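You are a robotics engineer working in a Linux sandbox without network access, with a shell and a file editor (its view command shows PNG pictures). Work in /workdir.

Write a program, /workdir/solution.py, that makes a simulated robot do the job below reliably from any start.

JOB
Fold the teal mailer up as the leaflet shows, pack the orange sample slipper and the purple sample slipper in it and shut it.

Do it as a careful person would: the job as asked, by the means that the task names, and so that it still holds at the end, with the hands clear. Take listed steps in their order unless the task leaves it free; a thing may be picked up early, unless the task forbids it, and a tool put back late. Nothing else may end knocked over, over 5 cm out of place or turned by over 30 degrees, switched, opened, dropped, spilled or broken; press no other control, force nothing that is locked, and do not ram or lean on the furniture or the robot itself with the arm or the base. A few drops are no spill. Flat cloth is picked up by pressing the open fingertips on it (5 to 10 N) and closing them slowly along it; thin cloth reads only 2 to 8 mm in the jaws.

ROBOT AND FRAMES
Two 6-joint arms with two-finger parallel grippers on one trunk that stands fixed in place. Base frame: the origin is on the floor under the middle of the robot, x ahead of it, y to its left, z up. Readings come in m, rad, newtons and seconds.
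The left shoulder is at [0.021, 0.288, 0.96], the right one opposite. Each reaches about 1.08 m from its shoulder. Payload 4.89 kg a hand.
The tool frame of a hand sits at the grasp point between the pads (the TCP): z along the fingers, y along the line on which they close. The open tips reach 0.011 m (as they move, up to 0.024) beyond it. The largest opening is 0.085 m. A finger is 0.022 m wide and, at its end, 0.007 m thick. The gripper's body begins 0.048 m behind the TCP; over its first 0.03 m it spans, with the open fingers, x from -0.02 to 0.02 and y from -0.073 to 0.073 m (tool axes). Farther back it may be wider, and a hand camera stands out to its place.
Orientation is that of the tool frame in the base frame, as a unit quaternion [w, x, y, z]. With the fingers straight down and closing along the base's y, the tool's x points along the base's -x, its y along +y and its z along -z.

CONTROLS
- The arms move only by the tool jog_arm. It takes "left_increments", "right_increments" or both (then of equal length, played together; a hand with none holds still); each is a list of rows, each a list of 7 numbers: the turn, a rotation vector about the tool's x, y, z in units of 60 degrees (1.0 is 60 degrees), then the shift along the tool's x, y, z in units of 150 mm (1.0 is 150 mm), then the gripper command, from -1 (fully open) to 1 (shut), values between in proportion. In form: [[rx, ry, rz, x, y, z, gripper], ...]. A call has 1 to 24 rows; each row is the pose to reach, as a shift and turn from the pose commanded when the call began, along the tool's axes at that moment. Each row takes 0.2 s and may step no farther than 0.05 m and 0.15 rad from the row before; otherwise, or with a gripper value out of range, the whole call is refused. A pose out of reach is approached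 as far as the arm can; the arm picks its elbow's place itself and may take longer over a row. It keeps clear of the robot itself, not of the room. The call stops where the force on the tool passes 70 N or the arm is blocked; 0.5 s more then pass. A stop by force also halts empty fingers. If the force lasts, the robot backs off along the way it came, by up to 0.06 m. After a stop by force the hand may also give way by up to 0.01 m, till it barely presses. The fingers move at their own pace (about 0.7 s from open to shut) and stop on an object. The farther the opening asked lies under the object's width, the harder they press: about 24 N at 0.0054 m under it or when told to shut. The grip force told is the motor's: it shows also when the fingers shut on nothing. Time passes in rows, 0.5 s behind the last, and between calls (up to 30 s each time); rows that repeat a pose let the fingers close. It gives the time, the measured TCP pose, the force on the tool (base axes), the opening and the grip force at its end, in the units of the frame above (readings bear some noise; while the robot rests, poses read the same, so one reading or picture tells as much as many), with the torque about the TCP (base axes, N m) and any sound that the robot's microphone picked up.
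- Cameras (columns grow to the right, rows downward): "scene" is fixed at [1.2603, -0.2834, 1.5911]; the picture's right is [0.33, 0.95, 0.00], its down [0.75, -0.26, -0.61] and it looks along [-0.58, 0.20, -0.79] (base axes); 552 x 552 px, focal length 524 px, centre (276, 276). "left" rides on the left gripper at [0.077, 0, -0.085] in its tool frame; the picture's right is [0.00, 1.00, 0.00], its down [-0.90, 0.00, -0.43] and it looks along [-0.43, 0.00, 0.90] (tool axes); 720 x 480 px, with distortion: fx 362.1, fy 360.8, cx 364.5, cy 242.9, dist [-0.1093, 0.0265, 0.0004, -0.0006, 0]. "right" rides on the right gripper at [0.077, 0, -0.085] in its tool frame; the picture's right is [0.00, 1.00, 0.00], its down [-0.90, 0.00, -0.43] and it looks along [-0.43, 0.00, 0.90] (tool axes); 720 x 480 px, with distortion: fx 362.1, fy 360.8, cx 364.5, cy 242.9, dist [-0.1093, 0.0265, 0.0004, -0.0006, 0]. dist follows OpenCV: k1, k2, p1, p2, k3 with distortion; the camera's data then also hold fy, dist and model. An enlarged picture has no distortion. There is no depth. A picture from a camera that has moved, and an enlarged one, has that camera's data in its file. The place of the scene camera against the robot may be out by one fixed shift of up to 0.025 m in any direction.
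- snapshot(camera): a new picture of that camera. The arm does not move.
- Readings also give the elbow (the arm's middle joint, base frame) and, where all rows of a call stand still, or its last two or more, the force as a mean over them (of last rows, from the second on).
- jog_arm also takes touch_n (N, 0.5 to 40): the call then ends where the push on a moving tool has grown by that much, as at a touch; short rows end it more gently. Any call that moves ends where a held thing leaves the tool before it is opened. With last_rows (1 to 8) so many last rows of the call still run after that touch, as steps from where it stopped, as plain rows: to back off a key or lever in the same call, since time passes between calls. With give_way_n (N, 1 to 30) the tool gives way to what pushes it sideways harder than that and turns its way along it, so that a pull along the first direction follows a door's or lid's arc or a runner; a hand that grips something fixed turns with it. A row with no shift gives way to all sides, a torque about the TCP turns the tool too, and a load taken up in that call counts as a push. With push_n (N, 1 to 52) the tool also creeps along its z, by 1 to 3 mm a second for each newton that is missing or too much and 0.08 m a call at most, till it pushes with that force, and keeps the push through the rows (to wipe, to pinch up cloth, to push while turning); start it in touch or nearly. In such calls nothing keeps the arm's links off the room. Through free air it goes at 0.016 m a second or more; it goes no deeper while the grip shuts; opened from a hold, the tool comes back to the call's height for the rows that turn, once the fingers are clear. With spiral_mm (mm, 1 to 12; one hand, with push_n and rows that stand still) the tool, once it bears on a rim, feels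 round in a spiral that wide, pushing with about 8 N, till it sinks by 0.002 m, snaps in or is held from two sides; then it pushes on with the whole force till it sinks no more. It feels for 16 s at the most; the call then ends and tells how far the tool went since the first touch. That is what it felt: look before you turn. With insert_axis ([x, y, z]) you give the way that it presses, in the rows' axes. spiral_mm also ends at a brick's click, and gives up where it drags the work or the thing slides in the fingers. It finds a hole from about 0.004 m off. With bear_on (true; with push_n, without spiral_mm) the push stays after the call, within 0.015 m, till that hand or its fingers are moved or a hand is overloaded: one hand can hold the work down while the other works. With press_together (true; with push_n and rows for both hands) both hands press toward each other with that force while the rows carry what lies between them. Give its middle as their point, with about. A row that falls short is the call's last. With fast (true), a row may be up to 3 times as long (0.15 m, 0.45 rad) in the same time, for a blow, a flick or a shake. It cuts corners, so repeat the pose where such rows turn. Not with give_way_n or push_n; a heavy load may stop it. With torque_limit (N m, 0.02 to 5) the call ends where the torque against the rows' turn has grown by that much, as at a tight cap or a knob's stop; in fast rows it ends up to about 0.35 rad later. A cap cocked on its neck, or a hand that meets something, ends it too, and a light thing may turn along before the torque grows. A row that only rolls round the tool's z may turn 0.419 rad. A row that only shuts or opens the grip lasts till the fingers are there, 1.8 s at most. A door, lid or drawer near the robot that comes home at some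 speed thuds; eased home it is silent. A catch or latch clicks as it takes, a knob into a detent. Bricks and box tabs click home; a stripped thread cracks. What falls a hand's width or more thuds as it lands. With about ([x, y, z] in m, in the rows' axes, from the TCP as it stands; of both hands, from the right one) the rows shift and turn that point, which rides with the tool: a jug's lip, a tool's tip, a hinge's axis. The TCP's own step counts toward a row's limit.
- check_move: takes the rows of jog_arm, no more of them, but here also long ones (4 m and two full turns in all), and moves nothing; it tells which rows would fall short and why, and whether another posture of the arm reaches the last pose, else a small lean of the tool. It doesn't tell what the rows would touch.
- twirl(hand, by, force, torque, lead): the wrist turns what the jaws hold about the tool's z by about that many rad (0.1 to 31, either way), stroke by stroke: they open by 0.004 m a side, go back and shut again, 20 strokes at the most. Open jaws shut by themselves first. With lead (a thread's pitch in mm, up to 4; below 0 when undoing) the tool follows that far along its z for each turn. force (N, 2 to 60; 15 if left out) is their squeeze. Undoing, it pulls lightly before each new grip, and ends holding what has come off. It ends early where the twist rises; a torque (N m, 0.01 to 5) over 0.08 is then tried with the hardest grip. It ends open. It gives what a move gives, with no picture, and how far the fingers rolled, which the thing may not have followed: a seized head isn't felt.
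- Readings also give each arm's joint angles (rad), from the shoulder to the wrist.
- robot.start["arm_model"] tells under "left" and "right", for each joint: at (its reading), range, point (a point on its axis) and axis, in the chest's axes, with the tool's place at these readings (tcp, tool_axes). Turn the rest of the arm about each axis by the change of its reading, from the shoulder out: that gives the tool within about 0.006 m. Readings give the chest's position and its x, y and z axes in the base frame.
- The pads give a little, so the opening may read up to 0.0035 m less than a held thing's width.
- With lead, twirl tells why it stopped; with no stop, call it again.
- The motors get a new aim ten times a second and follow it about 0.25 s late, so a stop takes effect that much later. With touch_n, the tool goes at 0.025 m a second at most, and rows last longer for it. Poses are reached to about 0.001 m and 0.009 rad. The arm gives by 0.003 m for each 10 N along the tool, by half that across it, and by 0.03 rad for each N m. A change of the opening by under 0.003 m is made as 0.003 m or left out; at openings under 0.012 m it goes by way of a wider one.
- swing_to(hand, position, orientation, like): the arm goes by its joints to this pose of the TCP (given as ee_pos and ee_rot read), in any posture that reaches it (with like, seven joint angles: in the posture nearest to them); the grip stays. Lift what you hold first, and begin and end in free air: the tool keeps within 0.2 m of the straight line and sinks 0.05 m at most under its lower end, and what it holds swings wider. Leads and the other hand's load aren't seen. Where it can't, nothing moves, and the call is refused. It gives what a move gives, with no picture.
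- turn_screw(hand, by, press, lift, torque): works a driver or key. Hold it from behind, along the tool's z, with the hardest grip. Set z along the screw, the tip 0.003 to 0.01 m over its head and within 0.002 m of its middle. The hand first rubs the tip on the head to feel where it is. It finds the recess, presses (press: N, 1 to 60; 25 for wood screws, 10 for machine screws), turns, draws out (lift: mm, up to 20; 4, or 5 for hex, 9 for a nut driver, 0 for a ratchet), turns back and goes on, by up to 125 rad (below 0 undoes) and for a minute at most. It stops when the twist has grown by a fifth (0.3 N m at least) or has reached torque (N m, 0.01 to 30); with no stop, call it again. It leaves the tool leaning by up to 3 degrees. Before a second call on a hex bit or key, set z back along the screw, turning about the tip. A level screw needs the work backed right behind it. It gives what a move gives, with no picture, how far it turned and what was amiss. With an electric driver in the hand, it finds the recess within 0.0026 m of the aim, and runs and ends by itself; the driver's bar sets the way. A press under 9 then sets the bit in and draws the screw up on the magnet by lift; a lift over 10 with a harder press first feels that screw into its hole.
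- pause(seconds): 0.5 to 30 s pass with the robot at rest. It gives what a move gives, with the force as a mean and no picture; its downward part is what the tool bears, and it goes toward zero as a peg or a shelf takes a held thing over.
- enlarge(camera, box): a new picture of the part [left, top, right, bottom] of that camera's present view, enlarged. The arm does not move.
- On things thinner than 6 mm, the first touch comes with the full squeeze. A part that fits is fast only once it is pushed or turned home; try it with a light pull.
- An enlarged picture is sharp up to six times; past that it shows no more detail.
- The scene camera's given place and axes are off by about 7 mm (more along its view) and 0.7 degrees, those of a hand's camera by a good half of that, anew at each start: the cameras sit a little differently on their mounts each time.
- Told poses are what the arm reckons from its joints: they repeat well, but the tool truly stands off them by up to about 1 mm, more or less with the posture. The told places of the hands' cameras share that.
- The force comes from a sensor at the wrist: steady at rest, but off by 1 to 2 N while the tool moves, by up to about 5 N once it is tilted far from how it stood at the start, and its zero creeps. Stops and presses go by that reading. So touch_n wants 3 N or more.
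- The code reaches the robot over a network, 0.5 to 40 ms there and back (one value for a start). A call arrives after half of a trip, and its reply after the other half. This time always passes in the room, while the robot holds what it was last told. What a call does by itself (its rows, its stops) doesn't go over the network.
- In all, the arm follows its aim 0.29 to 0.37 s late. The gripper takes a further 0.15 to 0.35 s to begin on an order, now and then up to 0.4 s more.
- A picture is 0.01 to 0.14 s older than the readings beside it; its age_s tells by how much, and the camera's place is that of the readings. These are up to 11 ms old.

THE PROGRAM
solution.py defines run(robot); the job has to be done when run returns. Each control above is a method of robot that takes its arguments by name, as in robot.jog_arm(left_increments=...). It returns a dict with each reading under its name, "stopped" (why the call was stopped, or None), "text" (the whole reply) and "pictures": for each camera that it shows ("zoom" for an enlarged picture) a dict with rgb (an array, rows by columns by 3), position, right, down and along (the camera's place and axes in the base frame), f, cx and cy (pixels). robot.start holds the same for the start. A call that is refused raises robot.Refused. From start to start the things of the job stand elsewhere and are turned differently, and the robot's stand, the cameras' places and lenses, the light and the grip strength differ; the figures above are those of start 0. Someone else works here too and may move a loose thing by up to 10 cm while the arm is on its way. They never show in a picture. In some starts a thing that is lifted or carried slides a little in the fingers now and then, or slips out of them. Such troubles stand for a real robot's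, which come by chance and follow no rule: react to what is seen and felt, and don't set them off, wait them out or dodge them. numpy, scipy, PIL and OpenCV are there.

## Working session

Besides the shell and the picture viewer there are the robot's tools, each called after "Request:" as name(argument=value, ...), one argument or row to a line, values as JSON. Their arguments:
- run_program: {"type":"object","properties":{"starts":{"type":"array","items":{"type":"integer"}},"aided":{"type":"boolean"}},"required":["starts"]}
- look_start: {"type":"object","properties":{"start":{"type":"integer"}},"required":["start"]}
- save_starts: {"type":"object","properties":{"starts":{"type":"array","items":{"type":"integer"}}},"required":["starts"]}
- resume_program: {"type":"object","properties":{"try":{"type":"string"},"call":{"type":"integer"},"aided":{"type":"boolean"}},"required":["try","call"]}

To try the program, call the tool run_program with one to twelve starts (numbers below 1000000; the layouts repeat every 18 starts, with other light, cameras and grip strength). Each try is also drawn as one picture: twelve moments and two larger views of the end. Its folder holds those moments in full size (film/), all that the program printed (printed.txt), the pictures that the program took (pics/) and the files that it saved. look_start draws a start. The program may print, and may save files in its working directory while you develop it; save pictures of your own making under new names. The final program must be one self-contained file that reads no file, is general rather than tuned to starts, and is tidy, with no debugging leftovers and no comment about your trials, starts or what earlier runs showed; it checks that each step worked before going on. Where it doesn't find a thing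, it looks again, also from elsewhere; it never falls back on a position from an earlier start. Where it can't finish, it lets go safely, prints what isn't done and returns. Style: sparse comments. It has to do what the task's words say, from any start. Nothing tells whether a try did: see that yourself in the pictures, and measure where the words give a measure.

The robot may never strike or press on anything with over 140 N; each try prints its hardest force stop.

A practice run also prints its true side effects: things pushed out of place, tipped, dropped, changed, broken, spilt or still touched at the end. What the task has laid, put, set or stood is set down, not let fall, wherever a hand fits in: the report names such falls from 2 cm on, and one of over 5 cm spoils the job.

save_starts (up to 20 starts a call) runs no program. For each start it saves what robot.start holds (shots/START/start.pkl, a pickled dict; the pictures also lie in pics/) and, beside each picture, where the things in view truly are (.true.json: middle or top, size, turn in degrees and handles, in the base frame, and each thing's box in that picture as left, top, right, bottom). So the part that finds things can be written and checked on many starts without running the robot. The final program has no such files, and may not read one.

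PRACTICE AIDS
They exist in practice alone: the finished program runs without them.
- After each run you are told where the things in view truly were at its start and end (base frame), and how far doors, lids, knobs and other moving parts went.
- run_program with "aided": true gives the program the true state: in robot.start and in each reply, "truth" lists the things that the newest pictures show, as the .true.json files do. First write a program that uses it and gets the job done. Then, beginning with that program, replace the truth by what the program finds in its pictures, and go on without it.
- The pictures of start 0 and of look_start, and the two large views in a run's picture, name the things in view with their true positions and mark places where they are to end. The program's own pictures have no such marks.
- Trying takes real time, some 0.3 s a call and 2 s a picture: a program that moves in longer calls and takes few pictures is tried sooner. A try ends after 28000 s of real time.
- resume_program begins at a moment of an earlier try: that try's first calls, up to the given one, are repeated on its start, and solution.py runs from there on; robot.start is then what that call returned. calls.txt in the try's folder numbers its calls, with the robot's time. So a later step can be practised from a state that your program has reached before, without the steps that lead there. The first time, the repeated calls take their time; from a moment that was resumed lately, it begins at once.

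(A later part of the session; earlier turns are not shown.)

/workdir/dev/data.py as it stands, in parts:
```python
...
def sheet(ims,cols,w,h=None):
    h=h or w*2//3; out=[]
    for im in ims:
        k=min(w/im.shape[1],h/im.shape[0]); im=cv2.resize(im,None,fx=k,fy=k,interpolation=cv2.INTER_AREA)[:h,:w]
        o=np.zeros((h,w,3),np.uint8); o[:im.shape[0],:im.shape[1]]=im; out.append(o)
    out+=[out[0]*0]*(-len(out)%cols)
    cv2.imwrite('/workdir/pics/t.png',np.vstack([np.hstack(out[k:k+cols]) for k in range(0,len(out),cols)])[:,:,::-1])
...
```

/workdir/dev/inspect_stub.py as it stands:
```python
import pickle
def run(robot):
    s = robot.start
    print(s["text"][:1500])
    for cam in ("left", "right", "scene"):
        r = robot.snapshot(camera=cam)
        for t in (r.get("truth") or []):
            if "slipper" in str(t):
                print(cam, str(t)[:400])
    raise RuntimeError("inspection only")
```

```bash
cd /workdir; sed -i '/raise RuntimeError/d' dev/inspect_stub.py; cp dev/inspect_stub.py solution.py; grep -n "def slipper_grips" -A48 src/*.py | cut -d- -f3- | cut -c1-160; grep -n "def backed" -A4 src/*.py; grep -n "def finger_length" -A6 src/*.py; grep -n "^def pose" -A8 src/a_geometry.py
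```

```text
src/c_paths.py:193:def slipper_grips(tilted, side):
    """Ways to take a slipper, with x towards the toe, and how much speaks against each.
    Only a grip along the strap fits into the mailer. One across the sole turns the slipper square by itself."""
    grips, straps = [], [(17, 8, 64, 0)] + [(14, 0, 60, 12)] * tilted
    for lean, camera in itertools.product((-56, -48, -44, *range(-40, 41, 5), 44, 48, 56), (0, 180)):
        if side:
            grips += [[-20, -11 * side, 34, lean, roll * side, camera, 30, abs(lean) / 5 + abs(roll - 8) / 2]
                      for roll in (-4, 8, 20)]
            continue
        for z, pitch, width, cost in straps:
            grips.append([31, 0, z + 9 * abs(sin(lean)), pitch, lean, camera + 90, width, cost + abs(lean) / 10])
        sole = np.r_[0, 0, 3 + 11 * abs(sin(lean)), lean, 0, camera, 82]
        for (x, cost), twist in itertools.product(((-20, 4), (-42, 5), (25, 6)), (0, -18, 18, -24, 24)):
            if lean % 10 != 5 and (abs(twist) < 20 or abs(lean) >= 40):
                grips.append([*carried(placed(x, 0, 0, twist), sole), cost + abs(lean) / 10 + abs(twist) / 4])
    return np.array(grips)[:, :7], np.array(grips)[:, 7]
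src/a_geometry.py:207:def backed(p, distance):
src/a_geometry.py-208-    return moved(p, -distance * tool_axes(p)[..., 2])
src/a_geometry.py-209-
src/a_geometry.py-210-
src/a_geometry.py-211-def pose_from_axes(tip, R, width):
src/a_geometry.py:219:def finger_length(width):
src/a_geometry.py-220-    """How far the fingertips reach beyond the TCP; they swing forward as they close."""
src/a_geometry.py-221-    return np.sqrt(57.5 ** 2 - (width / 2 - 5.7) ** 2) - 33
src/a_geometry.py-222-
src/a_geometry.py-223-
src/a_geometry.py-224-def tcp_of(p):
src/a_geometry.py-225-    R = tool_axes(p)
176:def pose(tip, camera, lean=0, towards=0, width=0):
177-    return np.r_[tip, lean * cos(towards), lean * sin(towards), camera, width]
178-
179-
180-def moved(p, shift=(0, 0, 0), width=None):
181-    p = np.array(p, float)
182-    p[..., :3] += shift
183-    if width is not None:
184-        p[..., 6] = width
--
211:def pose_from_axes(tip, R, width):
212-    up, p = -R[..., 2], np.zeros((*tip.shape[:-1], 7))
213-    p[..., :3], p[..., 6] = tip, width
214-    p[..., 3:5] = unit(up[..., :2]) * np.degrees(np.arctan2(length(up[..., :2]), up[..., 2]))[..., None]
215-    p[..., 5] = -bearing((tool_axes(p) * R[..., :1]).sum(-2).T)
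216-    return p
217-
218-
219-def finger_length(width):
```

Request:
resume_program(
  try="087_start232",
  call=354,
  aided=true,
)

```text
start 232: the program ran to its end; ended at 626 s after 3 calls; force stops 0; side effects: gift sample purple was dropped, not set down; purple sample slipper was let fall 5 cm into its place; picture: runs/089_start232/film.png
truly, at the start (base frame, m): teal mailer middle [0.693, -0.048, 0.741], turned 56.0 degrees; orange sample slipper middle [0.363, 0.027, 0.761], turned -125.0 degrees; teal mailer inside top [0.69, -0.046, 0.743], turned 56.0 degrees; purple sample slipper middle [0.947, -0.03, 0.761], turned -10.0 degrees; mailer leaflet middle [0.765, 0.386, 0.873], turned -3.0 degrees; teal mailer left inner wall middle [0.578, -0.217, 0.741], turned to 0.0 degrees (shut 90.0, open 0.0); teal mailer left front ear middle [0.703, -0.209, 0.741], turned to -0.0 degrees (shut 90.0, open 0.0); teal mailer right lid wing middle [0.592, 0.158, 0.741], turned to 0.0 degrees (shut 90.0, open 0.0); teal mailer left wall top middle [0.598, -0.188, 0.741], turned to 0.0 degrees (shut 90.0, open 0.0); teal mailer right back ear middle [0.683, 0.113, 0.741], turned to 0.0 degrees (shut 90.0, open 0.0); teal mailer left outer wall middle [0.618, -0.159, 0.741], turned to 0.0 degrees (shut 90.0, open 0.0); teal mailer right inner wall middle [0.808, 0.121, 0.741], turned to 0.0 degrees (shut 90.0, open 0.0); teal mailer lid middle [0.529, 0.063, 0.741], turned to -0.0 degrees (shut 90.0, open 0.0); teal mailer right wall top middle [0.788, 0.092, 0.741], turned to 0.0 degrees (shut 90.0, open 0.0); teal mailer tuck flap middle [0.451, 0.117, 0.741], turned to 0.0 degrees (shut 90.0, open 0.0); teal mailer right outer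 wall middle [0.768, 0.062, 0.741], turned to 0.0 degrees (shut 90.0, open 0.0)
truly, at the end (base frame, m): teal mailer middle [0.482, -0.028, 0.741], turned -91.0 degrees; orange sample slipper middle [0.513, -0.012, 0.764], turned -178.0 degrees; purple sample slipper middle [0.444, -0.045, 0.819], turned -2.0 degrees; teal mailer front wall middle [0.414, -0.027, 0.774], turned to 89.4 degrees (shut 90.0, open 0.0); teal mailer left wall top middle [0.483, 0.07, 0.807], turned to 90.4 degrees (shut 90.0, open 0.0); teal mailer left front ear middle [0.446, 0.07, 0.773], turned to 89.6 degrees (shut 90.0, open 0.0); teal mailer left inner wall middle [0.483, 0.066, 0.774], turned to 89.0 degrees (shut 90.0, open 0.0); teal mailer left outer wall middle [0.483, 0.073, 0.774], turned to 89.6 degrees (shut 90.0, open 0.0); teal mailer lid middle [0.551, -0.028, 0.872], turned to 0.4 degrees (shut 90.0, open 0.0); teal mailer back wall middle [0.55, -0.028, 0.774], turned to 89.3 degrees (shut 90.0, open 0.0); teal mailer right wall top middle [0.481, -0.125, 0.806], turned to 92.6 degrees (shut 90.0, open 0.0); teal mailer right inner wall middle [0.481, -0.122, 0.774], turned to 86.8 degrees (shut 90.0, open 0.0); teal mailer right outer wall middle [0.481, -0.129, 0.774], turned to 89.6 degrees (shut 90.0, open 0.0); teal mailer left lid wing middle [0.552, 0.086, 0.874], turned to 0.2 degrees (shut 90.0, open 0.0); teal mailer tuck flap middle [0.551, -0.028, 0.967], turned to 1.1 degrees (shut 90.0, open 0.0); teal mailer right lid wing middle [0.549, -0.142, 0.874], turned to 1.0 degrees (shut 90.0, open 0.0)
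truly, parts that move: teal mailer left inner wall turns from 90 (shut) to 0 (open) degrees: 0 at the start, 0 to 89 on the way, 89 at the end; teal mailer left front ear turns from 90 (shut) to 0 (open) degrees: -0 at the start, -0 to 89.6 on the way, 89.6 at the end; teal mailer right lid wing turns from 90 (shut) to 0 (open) degrees: 0 at the start, 0 to 1 on the way, 1 at the end; teal mailer left wall top turns from 90 (shut) to 0 (open) degrees: 0 at the start, 0 to 90.4 on the way, 90.4 at the end; teal mailer right back ear turns from 90 (shut) to 0 (open) degrees: 0 at the start, 0 to 0 on the way, 0 at the end; teal mailer left outer wall turns from 90 (shut) to 0 (open) degrees: 0 at the start, 0 to 89.6 on the way, 89.6 at the end; teal mailer right inner wall turns from 90 (shut) to 0 (open) degrees: 0 at the start, 0 to 86.8 on the way, 86.8 at the end; teal mailer lid turns from 90 (shut) to 0 (open) degrees: -0 at the start, -0 to 0.5 on the way, 0.4 at the end
t: 625.7
left_ee_pos: [0.439, -0.0062, 0.8304]
left_ee_rot: [0.13, -0.003, 0.989, -0.067]
left_ft_force: [-0.2, -1.0, 0.2]
left_torque: [0.17, -0.01, 0.04]
left_width: 0.0525
left_grasp_force: 0.0
left_joint angles: [0.625, 0.394, 0.0, 2.124, 2.81, 1.614, 0.625]
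left_elbow: [0.1881, 0.3189, 1.3519]
right_ee_pos: [0.3959, -0.1946, 1.1202]
right_ee_rot: [0.215, -0.457, 0.856, 0.115]
right_ft_force: [-1.3, -0.3, -0.7]
right_torque: [0.08, -0.22, -0.12]
right_width: 0.0853
right_grasp_force: 0.2
right_joint angles: [-0.014, -0.536, 0.0, 2.159, 1.908, 1.162, -0.935]
right_elbow: [-0.1571, -0.41, 1.325]
left joints allow a turn about the tool's z of: [3.665, -2.443]
chest position: [0.0002, 0.0, 0.9599]
chest axes: [[1.0, 0.0, 0.0], [0.0, 1.0, 0.0], [0.0, 0.0, 1.0]]
left {'name': 'orange sample slipper', 'centre': [0.513, -0.012, 0.764], 'size': [0.055, 0.139, 0.041], 'yaw': -178.0, 'tilt': 0, 'foot_top_z': [0.743, 0.784]}
left {'name': 'purple sample slipper', 'centre': [0.444, -0.045, 0.819], 'size': [0.055, 0.139, 0.041], 'yaw': -2.0, 'tilt': 21, 'foot_top_z': [0.774, 0.864]}
right {'name': 'orange sample slipper', 'centre': [0.513, -0.012, 0.764], 'size': [0.055, 0.139, 0.041], 'yaw': -178.0, 'tilt': 0, 'foot_top_z': [0.743, 0.784]}
right {'name': 'purple sample slipper', 'centre': [0.444, -0.045, 0.819], 'size': [0.055, 0.139, 0.041], 'yaw': -2.0, 'tilt': 21, 'foot_top_z': [0.774, 0.864]}
scene {'name': 'orange sample slipper', 'centre': [0.513, -0.012, 0.764], 'size': [0.055, 0.139, 0.041], 'yaw': -178.0, 'tilt': 0, 'foot_top_z': [0.743, 0.784]}
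scene {'name': 'purple sample slipper', 'centre': [0.444, -0.045, 0.819], 'size': [0.055, 0.139, 0.041], 'yaw': -2.0, 'tilt': 21, 'foot_top_z': [0.774, 0.864]}
```

```bash
cd /workdir; cp dev/solution_086.py solution.py; ls runs | tail -2; ls runs/089_start232/pics
```

```text
088_start232
089_start232
401_left.json
401_left.png
402_right.json
402_right.png
403_scene.json
403_scene.png
```

```bash
cd /workdir/dev; python3 - <<'E'
from data import *
from PIL import Image
import numpy as np
sheet([np.array(Image.open(f'/workdir/runs/089_start232/pics/{n}.png').convert('RGB')) for n in ('401_left','402_right')]+[np.array(Image.open(f).convert('RGB')) for f in sorted(__import__('glob').glob('/workdir/runs/088_start232/pics/*.png'))[:2]],2,720)
E
```

```text
(no output)
```

View /workdir/pics/t.png

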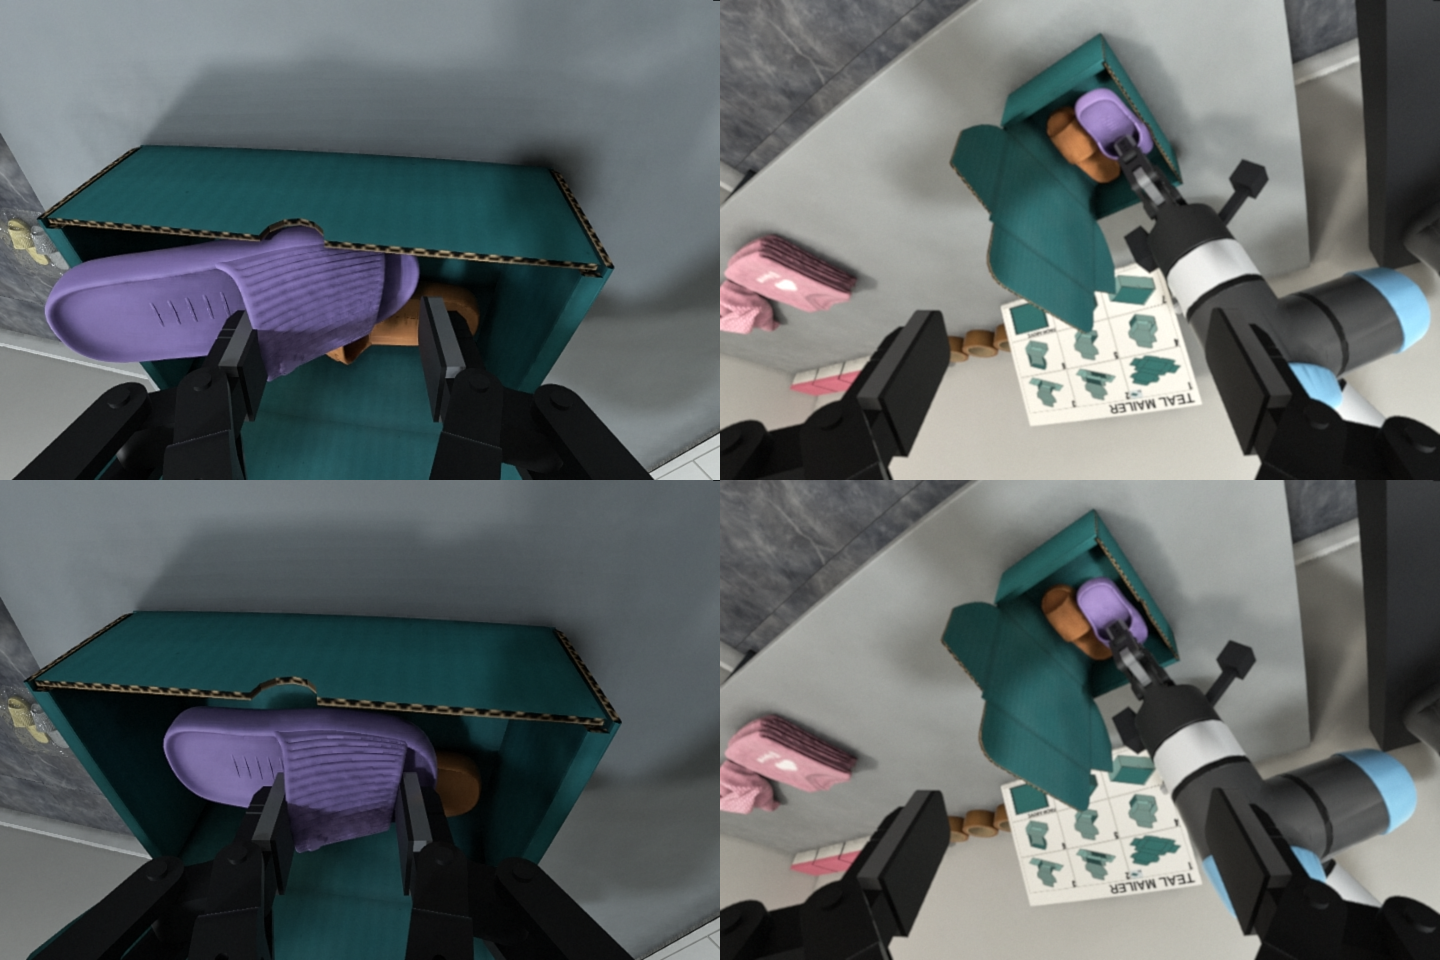

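```bash
cd /workdir; cat src/f_sight.py; cat src/j_job.py
```

```text
from e_fit import *


LOOKOUTS = ((400, 230), (560, 300), (330, 170))
PAD_GIVE = 0.5


class Sight(Motion):
    """Keeps the world up to date from pictures."""

    def __init__(self, robot):
        super().__init__(robot)
        self.cameras = {name: Camera(picture, *((3, 0.3) if name in HANDS else (12, 0.6)))
                        for name, picture in robot.start["pictures"].items()}
        self.scene = self.calibration = self.last_seen = None

    def eye_at(self, place, camera, lean):
        """The open hand with its camera at this place, leaning to the camera's side."""
        p = pose([0, 0, 0], camera, lean, camera, 85)
        return moved(p, place - tool_axes(p) @ [77, 0, -85 - finger_length(85)])

    def vantage(self, h):
        """Where a hand rests while it is not needed: out of the way and with the mailer in view."""
        target = apply(self.world.box, [0, 20, 60])
        away = bearing(self.arms[h].base - target)
        poses = np.array([
            self.eye_at(target + far * (heading(a) * cos(rise) + UP * sin(rise)), a, 78 - rise)
            for fars, rises in (((470, 420), (50, 58, 66)), ((470, 420), (74, 82)), ((560, 680), (42, 34)))
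            for far in fars for rise in rises for a in away + SIGN[h] * np.array([15, 0, 30, -15, 45])])
        return poses[np.argmax(np.minimum(self.ease(h, poses), 20))]

    def withdraw(self, h):
        goal = self.vantage(h)
        if length(goal[:3] - self.aim[h][:3]) > 20 or abs(wrap(goal[5] - self.aim[h][5])) > 10:
            self.give_room(h, goal)
            self.travel(h, goal)

    def give_room(self, h, path, gap=25):
        """Takes the other hand, which must be idle, further off if it is in this one's way or right over it."""
        raised = np.array(path, ndmin=2)
        raised[:, 2] = raised[:, 2].clip(self.world.table + 200)
        g, balls = OTHER[h], self.arms[h].solve(np.vstack([path, raised]))[2]
        if gap_between(self.arms[g].solve(self.aim[g])[2], balls) > gap:
            return
        poses = np.array([pose([x, -SIGN[g] * y, self.world.table + z], 180, width=85)
                          for z in (340, 460) for y in (330, 430, 540) for x in (400, 300)])
        room = np.minimum(self.ease(g, poses) * 3, [gap_between(b, balls) for b in self.arms[g].solve(poses)[2]])
        super().travel(g, poses[np.argmax(np.minimum(room, 50))])

    def travel(self, h, goal, skip=()):
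        """Where there is no way, the other hand is taken off, unless it is at work."""
        try:
            super().travel(h, goal, skip)
        except NoWay:
            if self.aim[OTHER[h]][2] < self.world.table + 280:
                raise
            self.give_room(h, np.linspace(self.aim[h], goal, 6), np.inf)
            super().travel(h, goal, skip)

    def highest_first(self):
        return sorted(HANDS, key=lambda h: -self.aim[h][2])

    def withdraw_both(self):
        first, second = self.highest_first()
        with contextlib.suppress(NoWay):
            self.withdraw(first)
        self.withdraw(second)
        self.withdraw(first)

    def view(self, camera, around=None):
        """A new picture; with points given, one enlarged round them."""
        if around is None:
            picture = self.call("snapshot", camera=camera)["pictures"][camera]
        else:
            pixels, size = self.scene.project(around), np.array(self.scene.layers["teal"].shape[::-1])
            half = np.clip(np.ptp(pixels, axis=0).max() / 2 + 25, 80, size.min() / 2)
            middle = np.clip((pixels.min(0) + pixels.max(0)) / 2, half, size - half)
            box = np.r_[middle - half, middle + half].astype(int).tolist()
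            picture = self.call("enlarge", camera=camera, box=box)["pictures"]["zoom"]
        balls = np.vstack([self.arms[h].solve(self.measured(h))[2][0] for h in HANDS])
        mount = frame(np.array(picture["position"]) * 1000, self.tool(camera)[:3, :3] if camera in HANDS else np.eye(3))
        return View(picture, self.cameras[camera], mount, balls)

    def masked(self, views):
        return [view.without([leaflet_face(self.world.leaflet)]) for view in views]

    def views(self, around=None):
        """A picture from each camera, as the hands stand now."""
        if around is None:
            around = apply(self.world.box, card_outline(self.world.folds))
        return self.masked([self.view(h) for h in HANDS] + [self.view("scene", around)])

    def overview(self, x, y):
        """Raises both hands well over the things on the table and takes a picture with each camera."""
        high = self.arms["left"].base[2] + 220
        goals = {h: pose([x, -SIGN[h] * y, high], 180, 8, 180, 85) for h in self.highest_first()}
        if self.world.corner is None:
            self.play({h: [np.r_[self.aim[h][:2], high, self.aim[h][3:]], goals[h]] for h in HANDS}, rest=1)
        else:
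            for h, goal in goals.items():
                self.give_room(h, goal)
                self.travel(h, goal)
        self.scene = self.view("scene")
        return [self.scene] + [self.view(h) for h in HANDS]

    def round_trip(self):
        """Pictures of the mailer from all sides, with each wrist turned a different way every time."""
        target, views = apply(self.world.box, [0, 70, 0]), []
        for h in HANDS:
            away = bearing(self.arms[h].base - target)
            for turned in (-80, 80):
                poses = np.array([self.eye_at(target + UP * 470 + heading(away) * back + heading(a) * 110, a, 0)
                                  for back in range(40, 401, 60) for a in away + turned * np.array([1, 0.7])])
                room = self.ease(h, poses)
                if room.max() > 15:
                    goal = poses[np.argmax(room > 15)]
                    self.give_room(h, goal)
                    self.travel(h, goal)
                    views.append(self.view(h))
            self.withdraw(h)
        return self.masked(views) + self.views()

    def survey(self, lookout):
        """Finds the things, and learns from the flat blank how the cameras sit."""
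        world, wide = self.world, self.overview(*lookout)
        box, match = max((find_blank(wide, level) for level in range(620, 861, 20)), key=lambda found: found[1])
        leaflet, likeness = find_leaflet(wide, box)
        if match < 0.6 or likeness < 0.25:
            raise Trouble("the mailer and the leaflet do not show")
        world.box, world.leaflet, world.corner = box, leaflet, find_table(wide, leaflet)
        fit = MailerFit(self.masked(wide) + self.round_trip(), box, world.folds)
        if not fit.refine((30, 20, 12, 8, 5, 3, 3), 1e-3, 30, self.cameras.values()).sound:
            raise Trouble("the pictures of the mailer do not agree")
        world.box, world.leaflet = fit.box, find_leaflet(wide, fit.box)[0]
        world.corner = find_table(wide, world.leaflet)
        self.find_slippers(fit.views)
        self.calibration, self.last_seen = fit, (fit.box, fit.folds)

    def feel_table(self):
        """Touches the flat blank lightly. The table's height, found that way, completes the calibration."""
        spots = [(h, carried(self.world.box, pose([0, y, CARD + 12], camera)))
                 for y in (58, 170) for h in HANDS for camera in range(0, 360, 90)]
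        h, p = max(spots, key=lambda spot: min(self.ease(*spot)[0], 100))
        self.give_room(h, p)
        self.travel(h, p)
        self.confirm()
        if not self.shift(h, -UP * 24, step=3, touch_n=5):
            raise Trouble("the table is not where it was seen")
        self.shift(h, -UP * 4, rest=1)
        fit, self.calibration = self.calibration, None
        rise = frame(UP * (self.measured(h)[2] - CARD + PAD_GIVE - self.world.table))
        fit.box, self.world.box = rise @ fit.box, rise @ self.world.box
        self.last_seen = self.world.box, fit.folds
        self.go(h, p)
        fit.refine((5, 3, 3), 1e-3, 1e-3, self.cameras.values())

    def find_slipper(self, name, views):
        """Where a slipper is: where it was if that place is hidden, and None if it is plainly gone from there."""
        world, overlap, found = self.world, 0, self.world.slippers.get(name)
        if found is not None:
            fit = SlipperFit(views, name, apply(found, UP * 18), world)
            overlap, found = fit.settle(found) if fit.shown(found) else (0.7, found)
        lying, aloft = slipper_spots(views, name, world.table)
        for spots, method, lead in (([p for p in lying if world.support(p) > -30], SlipperFit.upright, 0),
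                                    ([p for p in aloft if world.over_base(p, 200)], SlipperFit.tumbled, 0.06)):
            if overlap < 0.82 and spots:
                match = max((method(SlipperFit(views, name, spot, world)) for spot in spots), key=lambda m: m[0])
                if match[0] > max(overlap + lead, 0.65):
                    overlap, found = match
        return found if overlap > 0.52 else None

    def find_slippers(self, views):
        found = {name: self.find_slipper(name, views) for name in SLIPPERS}
        self.world.slippers = {name: T for name, T in found.items() if T is not None}
        return len(self.world.slippers) == len(SLIPPERS)

    def look(self):
        """Finds the mailer, its folds and the slippers anew, from more places if need be."""
        world, sound = self.world, True
        guesses = [(world.box, dict(world.folds)), self.last_seen]
        for _ in range(3):
            self.withdraw_both()
            views, thorough = self.views() if sound else self.round_trip(), not sound
            fit = track_mailer(views, guesses)
            sound, shifted, guesses[0] = fit.sound, apart(fit.box, world.box), (fit.box, guesses[0][1])
            if fit.support > 0.5:
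                guesses[1] = fit.box, guesses[1][1]
                world.move_box(fit.box)
                world.folds.update(fit.folds)
                self.last_seen = fit.box, fit.folds
                if (sound or thorough) and shifted < 70:
                    break
        else:
            raise Trouble("the mailer cannot be made out")
        if world.folds["lid"] > 45 and len(world.slippers) == len(SLIPPERS) or self.find_slippers(views):
            return
        if not any(self.find_slippers(self.masked(self.overview(*lookout))) for lookout in LOOKOUTS):
            raise Trouble("a slipper cannot be found")
        self.withdraw_both()

    def confirm(self):
        """Makes sure, from where the hands stand, that the mailer has not been moved since the last look."""
        fit = MailerFit(self.views(), self.world.box, self.world.folds).refine()
        if fit.seen.sum() > 60 and (fit.support < 0.45 or apart(fit.box, self.world.box) > 8):
            raise Trouble("the mailer has been moved")
from i_pack import *


FOLDS = ([(task, (h,)) for task in ("ears", "side", "wing") for h in HANDS]
         + [(task, HANDS) for task in ("lift back", "back", "stand", "shut")])
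FRONT_UP = {"front": 90, "left front ear": -45, "right front ear": -45}


def swept(places, folds):
    """Balls that cover the mailer's edges in these places."""
    points = np.vstack([apply(B, card_outline(folds)) for B in places])
    return np.c_[points, np.full(len(points), 10)]


class Job(Packing):
    """Takes the leaflet's steps one by one, and looks after each move whether it has done what it should."""

    def __init__(self, robot):
        super().__init__(robot)
        self.todo, self.place, self.first_place, self.space = FOLDS, None, None, None

    def attempt(self, what, action):
        try:
            action()
            return True
        except (Trouble, self.robot.Refused) as trouble:
            print(f"{what}: {trouble}")
            self.come_free()
            return False

    def step(self, what, done, action, tries=5):
        for _ in range(tries):
            if done():
                return True
            self.attempt(what, action)
            if not any(self.attempt("looking", self.look) for _ in range(3)):
                return False
        return done()

    def come_free(self):
        """Loosens both hands from what they touch and draws them back a little."""
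        for h in self.highest_first():
            if self.aim[h][2] < self.world.table + 280:
                with contextlib.suppress(Trouble, self.robot.Refused):
                    if self.width(h) > 1.5:
                        self.shift(h, width=min(self.width(h) + 22, 85), rest=3, loose=True)
                    self.go(h, backed(np.r_[self.measured(h)[:3] + UP * 4, self.aim[h][3:]], 25), step=10, loose=True)
                    self.adopt(h)

    def far_slippers(self):
        return [name for name, T in self.world.slippers.items() if length(T[:2, 3]) > 780]

    def clear_away(self, balls, names=SLIPPERS, gap=-5):
        """Sets aside a slipper that lies among these balls, and tells whether there was one."""
        for name in names:
            room = slipper_gap(self.world.slippers[name], balls[:, :3]) - balls[:, 3]
            if room.min() < gap and not self.world.packed(name):
                self.set_aside(name, np.vstack([balls, self.space]))
                return True
        return False

    def lay_out(self):
        """Decides where the front wall is folded and where all the rest."""
        self.place = self.working_place(FOLDS, self.far_slippers())
        self.first_place, (_, _, stops) = self.front_place(self.place, self.far_slippers())
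        self.space = np.vstack([swept(between(self.world.box, self.first_place, 6), {}), swept(stops, FRONT_UP),
                                self.working_space(self.first_place, [("front", ("right",))]),
                                self.working_space(self.place, FOLDS)])

    def begin(self):
        """Makes room, slides the blank within reach or folds its front wall, whichever is next."""
        if self.place is None or apart(self.first_place, self.world.box) > 25:
            self.lay_out()
        if self.clear_away(self.space, sorted(set(SLIPPERS) - set(self.far_slippers())), 0):
            return
        if apart(self.first_place, self.world.box) > 25:
            self.drag(*self.way_to_drag(self.first_place), self.first_place)
        elif not self.clear_away(self.working_space(self.world.box, [("front", ("right",))])):
            self.fold_front("right")

    def take_to(self, place):
        h, grip, stops = self.way_to_carry(self.world.box, place, SLIPPERS)[1]
        if not self.clear_away(swept(stops, self.world.folds), gap=-12):
            self.carry(h, grip, stops)

    def fold(self, task, hands, action):
        """Makes one fold, or first moves the mailer or a slipper if it cannot be made as they lie."""
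        self.todo = [entry for entry in self.todo if entry != (task, hands)]
        self.space = np.vstack([self.working_space(self.world.box, self.todo + [(task, hands)]),
                                swept([self.world.box], self.world.folds)])
        ease, h = max((min(self.ease_of(task, h, [self.world.box])[0], 25), h) for h in hands)
        place = self.working_place([(task, hands)] * 6 + self.todo, SLIPPERS) if ease < 0 else self.world.box
        if apart(place, self.world.box) > 15:
            self.take_to(place)
        elif not self.clear_away(self.working_space(place, [(task, (h,))])):
            action(h)

    def raise_back(self):
        if LID_END.state(self.world.folds)[0] < 20:
            self.fold("lift back", HANDS, self.lift_back)
        else:
            self.fold("back", HANDS, self.fold_back)

    def fold_side(self, h):
        folds = self.world.folds
        if min(folds["front"], folds["back"]) < 86 and folds[OTHER[h] + " wall"] < 10:
            self.attempt("standing the walls upright", lambda: self.stand_walls(h))
        super().fold_side(h)

    def pack_next(self):
        self.pack(next(name for name in SLIPPERS if not self.stowed(name)))

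    def steps(self):
        world = self.world

        def folding(what, creases, angle, task, hands, action):
            return (what, lambda: min(world.folds[name] for name in creases) > angle,
                    lambda: self.fold(task, hands, action))

        yield "feeling for the table", lambda: self.calibration is None, self.feel_table
        yield "folding the front wall", lambda: world.folds["front"] > 84, self.begin, 11
        yield "turning the mailer", lambda: apart(self.place, world.box) < 25, lambda: self.take_to(self.place)
        yield "folding the back wall", lambda: world.folds["back"] > 85, self.raise_back, 8
        for h in HANDS:
            ears = [h + " front ear", h + " back ear"]
            yield folding(f"folding the {h} ears", ears, 78, "ears", (h,), self.fold_ears)
        yield folding("standing the walls upright", ["front", "back"], 85, "stand", HANDS, self.stand_walls)
        for h in HANDS:
            side = [h + " wall", h + " strip", h + " inner"]
            yield folding(f"folding the {h} side", side, 80, "side", (h,), self.fold_side)
        yield "packing the slippers", lambda: all(map(self.stowed, SLIPPERS)), self.pack_next, 16
        for h in HANDS:
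            yield folding(f"folding the {h} wing", [h + " wing"], 83, "wing", (h,), self.fold_wing)
        yield folding("folding the tuck flap", ["tuck"], 35, "shut", HANDS, self.fold_tuck)
        yield folding("shutting the lid", ["lid"], 85, "shut", HANDS, self.shut_lid)

    def work(self):
        """Does the job and gives the steps that are left undone."""
        steps = list(self.steps())
        if any(self.attempt("finding the things", lambda: self.survey(lookout)) for lookout in LOOKOUTS):
            while steps and self.step(*steps[0]):
                steps.pop(0)
        return [what for what, *_ in steps]


def run(robot):
    undone = Job(robot).work()
    print("Not done: " + ", ".join(undone) if undone else "The mailer is folded, packed and shut.")
```

```bash
cd /workdir; cat > dev/inspect_stub.py <<'E'
def show(robot, tag):
    r = robot.snapshot(camera="left")
    p = robot.pause(seconds=0.5)
    print(tag, p["left_ee_pos"], p["left_width"], p["left_grasp_force"], p.get("left_mean force"), p["left_torque"])
    for t in (r.get("truth") or []):
        if t["name"] in ("purple sample slipper", "teal mailer"):
            print("   ", t["name"], t["centre"], t["yaw"], t.get("tilt"))
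def run(robot):
    s = robot.start
    print(s["stopped"], s["left_ee_pos"], s["left_ft_force"])
    show(robot, "now")
E
cp dev/inspect_stub.py solution.py; grep -n "^class SlipperFit" -A110 src/e_fit.py; grep -n "^def slipper_spots" -A32 src/*.py | cut -d- -f3-
```

```text
243:class SlipperFit:
244-    """Matches a slipper's outline to the patches of its colour near a spot. Card and the other slipper may hide it."""
245-
246-    def __init__(self, views, name, spot, world):
247-        self.spot, self.level = spot, world.table + CARD * world.over_base(spot)
248-        card = MailerFit(views, world.box, world.folds).shapes()
249-        normals = [np.cross(p[1] - p[0], p[-1] - p[0]) for p in card]
250-        colour, open_ = [view.layers[name] for view in views], []
251-        for view, own in zip(views, colour):
252-            screens = [p for p, n in zip(card, normals) if (view.pose[:3, 3] - p[0]) @ n * ((spot - p[0]) @ n) < 0]
253-            screened = cv2.dilate(1 - view.without(screens).layers["clear"], None)
254-            other = sum(view.layers[slipper] for slipper in SLIPPERS) - own
255-            open_.append(np.maximum(own, 1 - np.maximum(screened, 0.6 * other)))
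256-        self.colour, self.area, self.gain = (Silhouettes(views, gains, spot, 1) for gains in (
257-            colour, open_, [c - o / 2 for c, o in zip(colour, open_)]))
258-
259-    def shapes(self, T, margin=0):
260-        middle = np.array([0, 0, 14])
261-        return [apply(T, shape + (shape - middle) * margin / np.r_[SLIPPER_HALF, 27]) for shape in (SOLE, STRAP)]
262-
263-    def score(self, T):
264-        shapes = self.shapes(T)
265-        sunk = max(self.level - np.vstack(shapes)[:, 2].min(), 0)
266-        return self.gain.score(shapes) - 100 * sunk + UPRIGHT_WORTH * T[2, 2]
267-
268-    def shown(self, T):
269-        return self.area.score(self.shapes(T)) > 4000
270-
271-    def match(self, T):
272-        """The share by which outline and colour overlap, and the pose."""
273-        inside, around = (self.colour.score(self.shapes(T, margin)) for margin in (0, 18))
274-        return self.shown(T) * inside / (self.area.score(self.shapes(T)) + around - inside + 800), T
275-
276-    def settle(self, T):
277-        """The best match close to this pose, whichever way the toe points."""
278-        found = [climb(self.score, T @ placed(0, 0, 0, yaw), (4, 2, 1), 50, is_level(T)) for yaw in (0, 180)]
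279-        return self.match(max(found, key=self.score))
280-
281-    def upright(self):
282-        T = max((placed(*self.spot[:2], self.level, yaw) for yaw in range(0, 360, 20)), key=self.score)
283-        overlap, T = self.match(climb(self.score, T, (16, 8), 50))
284-        return self.settle(T) if overlap > 0.35 else (overlap, T)
285-
286-    def tumbled(self):
287-        angles = grid(np.arange(0, 360, 30), np.arange(-60, 61, 30), np.arange(0, 360, 90)).reshape(-1, 3)
288-        poses = [frame(self.spot - 18 * R[:, 2], R) for R in Rotation.from_euler("ZYX", angles, True).as_matrix()]
289-        for count, steps in ((40, (10,)), (20, (6, 3)), (5, (3, 1.5, 1))):
290-            poses = [climb(self.score, T, steps, 50, False) for T in sorted(poses, key=self.score)[-count:]]
291-        return self.match(max(poses, key=self.score))
src/e_fit.py:224:def slipper_spots(views, name, level):
    """Where the patches of a slipper's colour lie if they are on the table, and where the rays to two of them meet."""
    rays, lying, meeting = [], [], []
    for view in views:
        mask, eye = view.layers[name] * view.layers["clear"] > 0.6, view.pose[:3, 3]
        _, _, sizes, middles = cv2.connectedComponentsWithStats(mask.astype(np.uint8))
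        for size, ray in zip(sizes[1:, 4], view.rays(middles)[1:]):
            far = (level + 18 - eye[2]) / min(ray[2], -0.1)
            if 900 < size * (far / view.focal[0]) ** 2 < 25000:
                rays.append((eye, ray))
                lying.append(eye + far * ray)
    for (a, u), (b, v) in itertools.combinations(rays, 2):
        s, t = np.linalg.lstsq(np.c_[u, -v], b - a, rcond=None)[0]
        if u @ v < 0.95 and min(s, t) > 100 and length(a + s * u - b - t * v) < 35:
            meeting.append((a + s * u + b + t * v) / 2)
    return [[p for i, p in enumerate(spots) if all(length(p - q) > 25 for q in spots[:i])]
            for spots in (lying, meeting)]


class SlipperFit:
    """Matches a slipper's outline to the patches of its colour near a spot. Card and the other slipper may hide it."""

    def __init__(self, views, name, spot, world):
        self.spot, self.level = spot, world.table + CARD * world.over_base(spot)
        card = MailerFit(views, world.box, world.folds).shapes()
        normals = [np.cross(p[1] - p[0], p[-1] - p[0]) for p in card]
        colour, open_ = [view.layers[name] for view in views], []
        for view, own in zip(views, colour):
            screens = [p for p, n in zip(card, normals) if (view.pose[:3, 3] - p[0]) @ n * ((spot - p[0]) @ n) < 0]
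            screened = cv2.dilate(1 - view.without(screens).layers["clear"], None)
            other = sum(view.layers[slipper] for slipper in SLIPPERS) - own
            open_.append(np.maximum(own, 1 - np.maximum(screened, 0.6 * other)))
        self.colour, self.area, self.gain = (Silhouettes(views, gains, spot, 1) for gains in (
```

Request:
resume_program(
  try="087_start232",
  call=351,
  aided=true,
)

```text
start 232: the program ran to its end; ended at 623 s after 2 calls; force stops 0; side effects: gift sample purple is still touched; picture: runs/090_start232/film.png
truly, at the start (base frame, m): teal mailer middle [0.693, -0.048, 0.741], turned 56.0 degrees; orange sample slipper middle [0.363, 0.027, 0.761], turned -125.0 degrees; teal mailer inside top [0.69, -0.046, 0.743], turned 56.0 degrees; purple sample slipper middle [0.947, -0.03, 0.761], turned -10.0 degrees; mailer leaflet middle [0.765, 0.386, 0.873], turned -3.0 degrees; teal mailer left inner wall middle [0.578, -0.217, 0.741], turned to 0.0 degrees (shut 90.0, open 0.0); teal mailer left front ear middle [0.703, -0.209, 0.741], turned to -0.0 degrees (shut 90.0, open 0.0); teal mailer right lid wing middle [0.592, 0.158, 0.741], turned to 0.0 degrees (shut 90.0, open 0.0); teal mailer left wall top middle [0.598, -0.188, 0.741], turned to 0.0 degrees (shut 90.0, open 0.0); teal mailer right back ear middle [0.683, 0.113, 0.741], turned to 0.0 degrees (shut 90.0, open 0.0); teal mailer left outer wall middle [0.618, -0.159, 0.741], turned to 0.0 degrees (shut 90.0, open 0.0); teal mailer right inner wall middle [0.808, 0.121, 0.741], turned to 0.0 degrees (shut 90.0, open 0.0); teal mailer lid middle [0.529, 0.063, 0.741], turned to -0.0 degrees (shut 90.0, open 0.0); teal mailer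 right wall top middle [0.788, 0.092, 0.741], turned to 0.0 degrees (shut 90.0, open 0.0); teal mailer tuck flap middle [0.451, 0.117, 0.741], turned to 0.0 degrees (shut 90.0, open 0.0); teal mailer right outer wall middle [0.768, 0.062, 0.741], turned to 0.0 degrees (shut 90.0, open 0.0)
truly, at the end (base frame, m): teal mailer middle [0.485, -0.035, 0.741], turned -90.0 degrees; orange sample slipper middle [0.516, -0.02, 0.764], turned -177.0 degrees; teal mailer inside top [0.489, -0.035, 0.743], turned -90.0 degrees; purple sample slipper middle [0.456, -0.05, 0.766], turned -1.0 degrees; teal mailer front wall middle [0.417, -0.035, 0.774], turned to 89.3 degrees (shut 90.0, open 0.0); teal mailer left front ear middle [0.447, 0.062, 0.773], turned to 89.6 degrees (shut 90.0, open 0.0); teal mailer left inner wall middle [0.485, 0.059, 0.774], turned to 89.0 degrees (shut 90.0, open 0.0); teal mailer left wall top middle [0.485, 0.062, 0.807], turned to 90.4 degrees (shut 90.0, open 0.0); teal mailer left outer wall middle [0.485, 0.066, 0.774], turned to 89.6 degrees (shut 90.0, open 0.0); teal mailer back wall middle [0.553, -0.035, 0.774], turned to 89.3 degrees (shut 90.0, open 0.0); teal mailer right inner wall middle [0.485, -0.129, 0.774], turned to 86.8 degrees (shut 90.0, open 0.0); teal mailer right wall top middle [0.485, -0.133, 0.806], turned to 92.6 degrees (shut 90.0, open 0.0); teal mailer right outer wall middle [0.485, -0.136, 0.774], turned to 89.6 degrees (shut 90.0, open 0.0); teal mailer lid middle [0.553, -0.035, 0.872], turned to 0.5 degrees (shut 90.0, open 0.0); teal mailer left lid wing middle [0.553, 0.079, 0.874], turned to 0.2 degrees (shut 90.0, open 0.0); teal mailer right lid wing middle [0.553, -0.149, 0.874], turned to 1.0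 degrees (shut 90.0, open 0.0)
truly, parts that move: teal mailer left inner wall turns from 90 (shut) to 0 (open) degrees: 0 at the start, 0 to 89 on the way, 89 at the end; teal mailer left front ear turns from 90 (shut) to 0 (open) degrees: -0 at the start, -0 to 89.6 on the way, 89.6 at the end; teal mailer right lid wing turns from 90 (shut) to 0 (open) degrees: 0 at the start, 0 to 1 on the way, 1 at the end; teal mailer left wall top turns from 90 (shut) to 0 (open) degrees: 0 at the start, 0 to 90.4 on the way, 90.4 at the end; teal mailer right back ear turns from 90 (shut) to 0 (open) degrees: 0 at the start, 0 to 0 on the way, 0 at the end; teal mailer left outer wall turns from 90 (shut) to 0 (open) degrees: 0 at the start, 0 to 89.6 on the way, 89.6 at the end; teal mailer right inner wall turns from 90 (shut) to 0 (open) degrees: 0 at the start, 0 to 86.8 on the way, 86.8 at the end; teal mailer lid turns from 90 (shut) to 0 (open) degrees: -0 at the start, -0 to 0.5 on the way, 0.5 at the end
None [0.45, -0.0125, 0.7844] [0.1, -1.1, 0.4]
now [0.4499, -0.0125, 0.7844] 0.0369 10.2 [0.05, -1.05, 0.37] [0.19, 0.07, 0.07]
    teal mailer [0.485, -0.035, 0.741] -90.0 0
    purple sample slipper [0.457, -0.05, 0.766] -1.0 2
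```

Request:
resume_program(
  try="087_start232",
  call=353,
  aided=true,
)

```text
start 232: the program ran to its end; ended at 625 s after 2 calls; force stops 0; side effects: none; picture: runs/091_start232/film.png
truly, at the start (base frame, m): teal mailer middle [0.693, -0.048, 0.741], turned 56.0 degrees; orange sample slipper middle [0.363, 0.027, 0.761], turned -125.0 degrees; teal mailer inside top [0.69, -0.046, 0.743], turned 56.0 degrees; purple sample slipper middle [0.947, -0.03, 0.761], turned -10.0 degrees; mailer leaflet middle [0.765, 0.386, 0.873], turned -3.0 degrees; teal mailer left inner wall middle [0.578, -0.217, 0.741], turned to 0.0 degrees (shut 90.0, open 0.0); teal mailer left front ear middle [0.703, -0.209, 0.741], turned to -0.0 degrees (shut 90.0, open 0.0); teal mailer right lid wing middle [0.592, 0.158, 0.741], turned to 0.0 degrees (shut 90.0, open 0.0); teal mailer left wall top middle [0.598, -0.188, 0.741], turned to 0.0 degrees (shut 90.0, open 0.0); teal mailer right back ear middle [0.683, 0.113, 0.741], turned to 0.0 degrees (shut 90.0, open 0.0); teal mailer left outer wall middle [0.618, -0.159, 0.741], turned to 0.0 degrees (shut 90.0, open 0.0); teal mailer right inner wall middle [0.808, 0.121, 0.741], turned to 0.0 degrees (shut 90.0, open 0.0); teal mailer lid middle [0.529, 0.063, 0.741], turned to -0.0 degrees (shut 90.0, open 0.0); teal mailer right wall top middle [0.788, 0.092, 0.741], turned to 0.0 degrees (shut 90.0, open 0.0); teal mailer tuck flap middle [0.451, 0.117, 0.741], turned to 0.0 degrees (shut 90.0, open 0.0); teal mailer right outer wall middle [0.768, 0.062, 0.741], turned to 0.0 degrees (shut 90.0, open 0.0)
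truly, at the end (base frame, m): teal mailer middle [0.482, -0.027, 0.741], turned -91.0 degrees; orange sample slipper middle [0.514, -0.012, 0.764], turned -178.0 degrees; teal mailer inside top [0.486, -0.027, 0.743], turned -91.0 degrees; purple sample slipper middle [0.455, -0.046, 0.776], turned 0.0 degrees; teal mailer front wall middle [0.414, -0.026, 0.774], turned to 89.4 degrees (shut 90.0, open 0.0); teal mailer left front ear middle [0.446, 0.071, 0.773], turned to 89.6 degrees (shut 90.0, open 0.0); teal mailer left inner wall middle [0.483, 0.067, 0.774], turned to 89.0 degrees (shut 90.0, open 0.0); teal mailer left wall top middle [0.483, 0.071, 0.807], turned to 90.4 degrees (shut 90.0, open 0.0); teal mailer left outer wall middle [0.483, 0.074, 0.774], turned to 89.6 degrees (shut 90.0, open 0.0); teal mailer back wall middle [0.55, -0.028, 0.774], turned to 89.3 degrees (shut 90.0, open 0.0); teal mailer left back ear middle [0.521, 0.07, 0.773], turned to 89.6 degrees (shut 90.0, open 0.0); teal mailer right inner wall middle [0.481, -0.121, 0.774], turned to 86.8 degrees (shut 90.0, open 0.0); teal mailer right wall top middle [0.481, -0.125, 0.806], turned to 92.6 degrees (shut 90.0, open 0.0); teal mailer right outer wall middle [0.481, -0.128, 0.774], turned to 89.6 degrees (shut 90.0, open 0.0); teal mailer lid middle [0.551, -0.028, 0.872], turned to 0.4 degrees (shut 90.0, open 0.0); teal mailer left lid wing middle [0.552, 0.086, 0.874], turned to 0.2 degrees (shut 90.0, open 0.0)
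truly, parts that move: teal mailer left inner wall turns from 90 (shut) to 0 (open) degrees: 0 at the start, 0 to 89 on the way, 89 at the end; teal mailer left front ear turns from 90 (shut) to 0 (open) degrees: -0 at the start, -0 to 89.6 on the way, 89.6 at the end; teal mailer right lid wing turns from 90 (shut) to 0 (open) degrees: 0 at the start, 0 to 1 on the way, 1 at the end; teal mailer left wall top turns from 90 (shut) to 0 (open) degrees: 0 at the start, 0 to 90.4 on the way, 90.4 at the end; teal mailer right back ear turns from 90 (shut) to 0 (open) degrees: 0 at the start, 0 to 0 on the way, 0 at the end; teal mailer left outer wall turns from 90 (shut) to 0 (open) degrees: 0 at the start, 0 to 89.6 on the way, 89.6 at the end; teal mailer right inner wall turns from 90 (shut) to 0 (open) degrees: 0 at the start, 0 to 86.8 on the way, 86.8 at the end; teal mailer lid turns from 90 (shut) to 0 (open) degrees: -0 at the start, -0 to 0.5 on the way, 0.4 at the end
None [0.4507, -0.0125, 0.7877] [-0.1, -0.4, -0.1]
now [0.4507, -0.0125, 0.7878] 0.0536 0.0 [-0.2, -0.35, -0.11] [0.08, 0.0, 0.04]
    teal mailer [0.482, -0.027, 0.741] -91.0 0
    purple sample slipper [0.455, -0.046, 0.776] 0.0 11
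```

```bash
cd /workdir; cp dev/solution_086.py solution.py; cd dev; python3 - <<'E'
from data import *
from PIL import Image
import numpy as np, glob
sheet([np.array(Image.open(f).convert('RGB')) for f in sorted(glob.glob('/workdir/runs/09[01]_start232/pics/*.png'))],2,720)
E
```

```text
(no output)
```

View /workdir/pics/t.png

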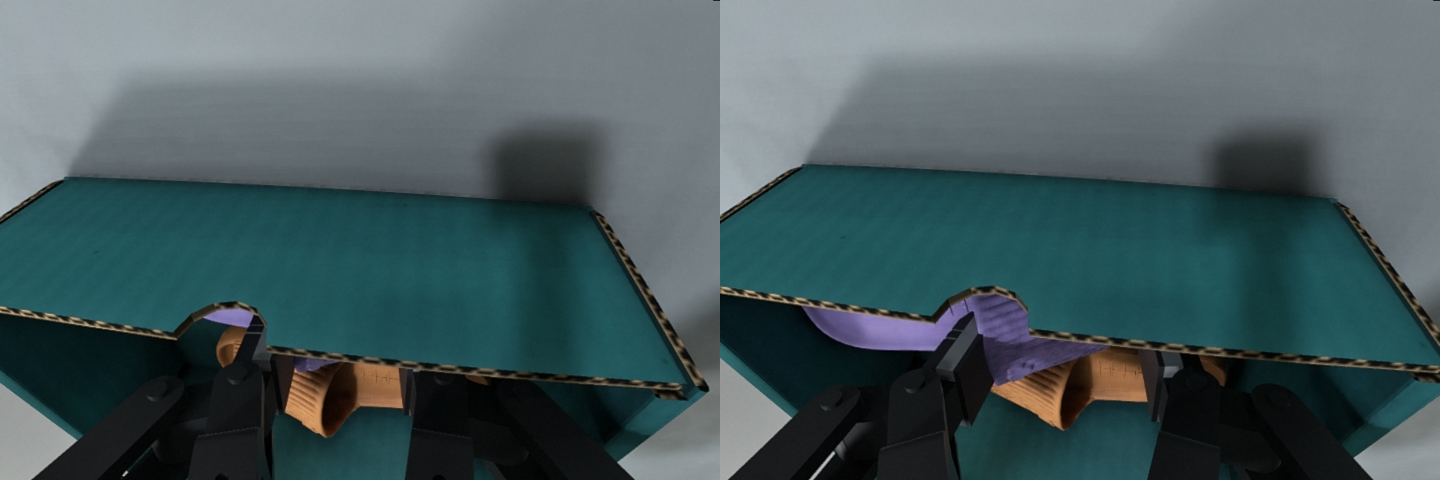

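```bash
cd /workdir; cat > dev/stub_a.py <<'E'
import numpy as np
def show(robot, tag):
    r = robot.snapshot(camera="right")
    for t in (r.get("truth") or []):
        if t["name"] in ("purple sample slipper",):
            print(tag, r.get("t"), t["centre"], t["yaw"], t.get("tilt"))
def jog(robot, d, w, n=3, rest=0):
    g = 1 - 2 * w / 85
    rows = [[0, 0, 0, *(np.array(d) * (i + 1) / n / 150), g] for i in range(n)]
    r = robot.jog_arm(left_increments=rows + [rows[-1]] * rest)
    print("  jog", d, w, r["stopped"], r["left_ee_pos"], r["left_ft_force"])
def run(robot):
    for i in range(6):
        show(robot, "wait")
        robot.pause(seconds=1)
    jog(robot, [0, 0, -45], 52)
    for i in range(4):
        show(robot, "up")
        robot.pause(seconds=1)
E
cp dev/stub_a.py solution.py
```

```text
(no output)
```

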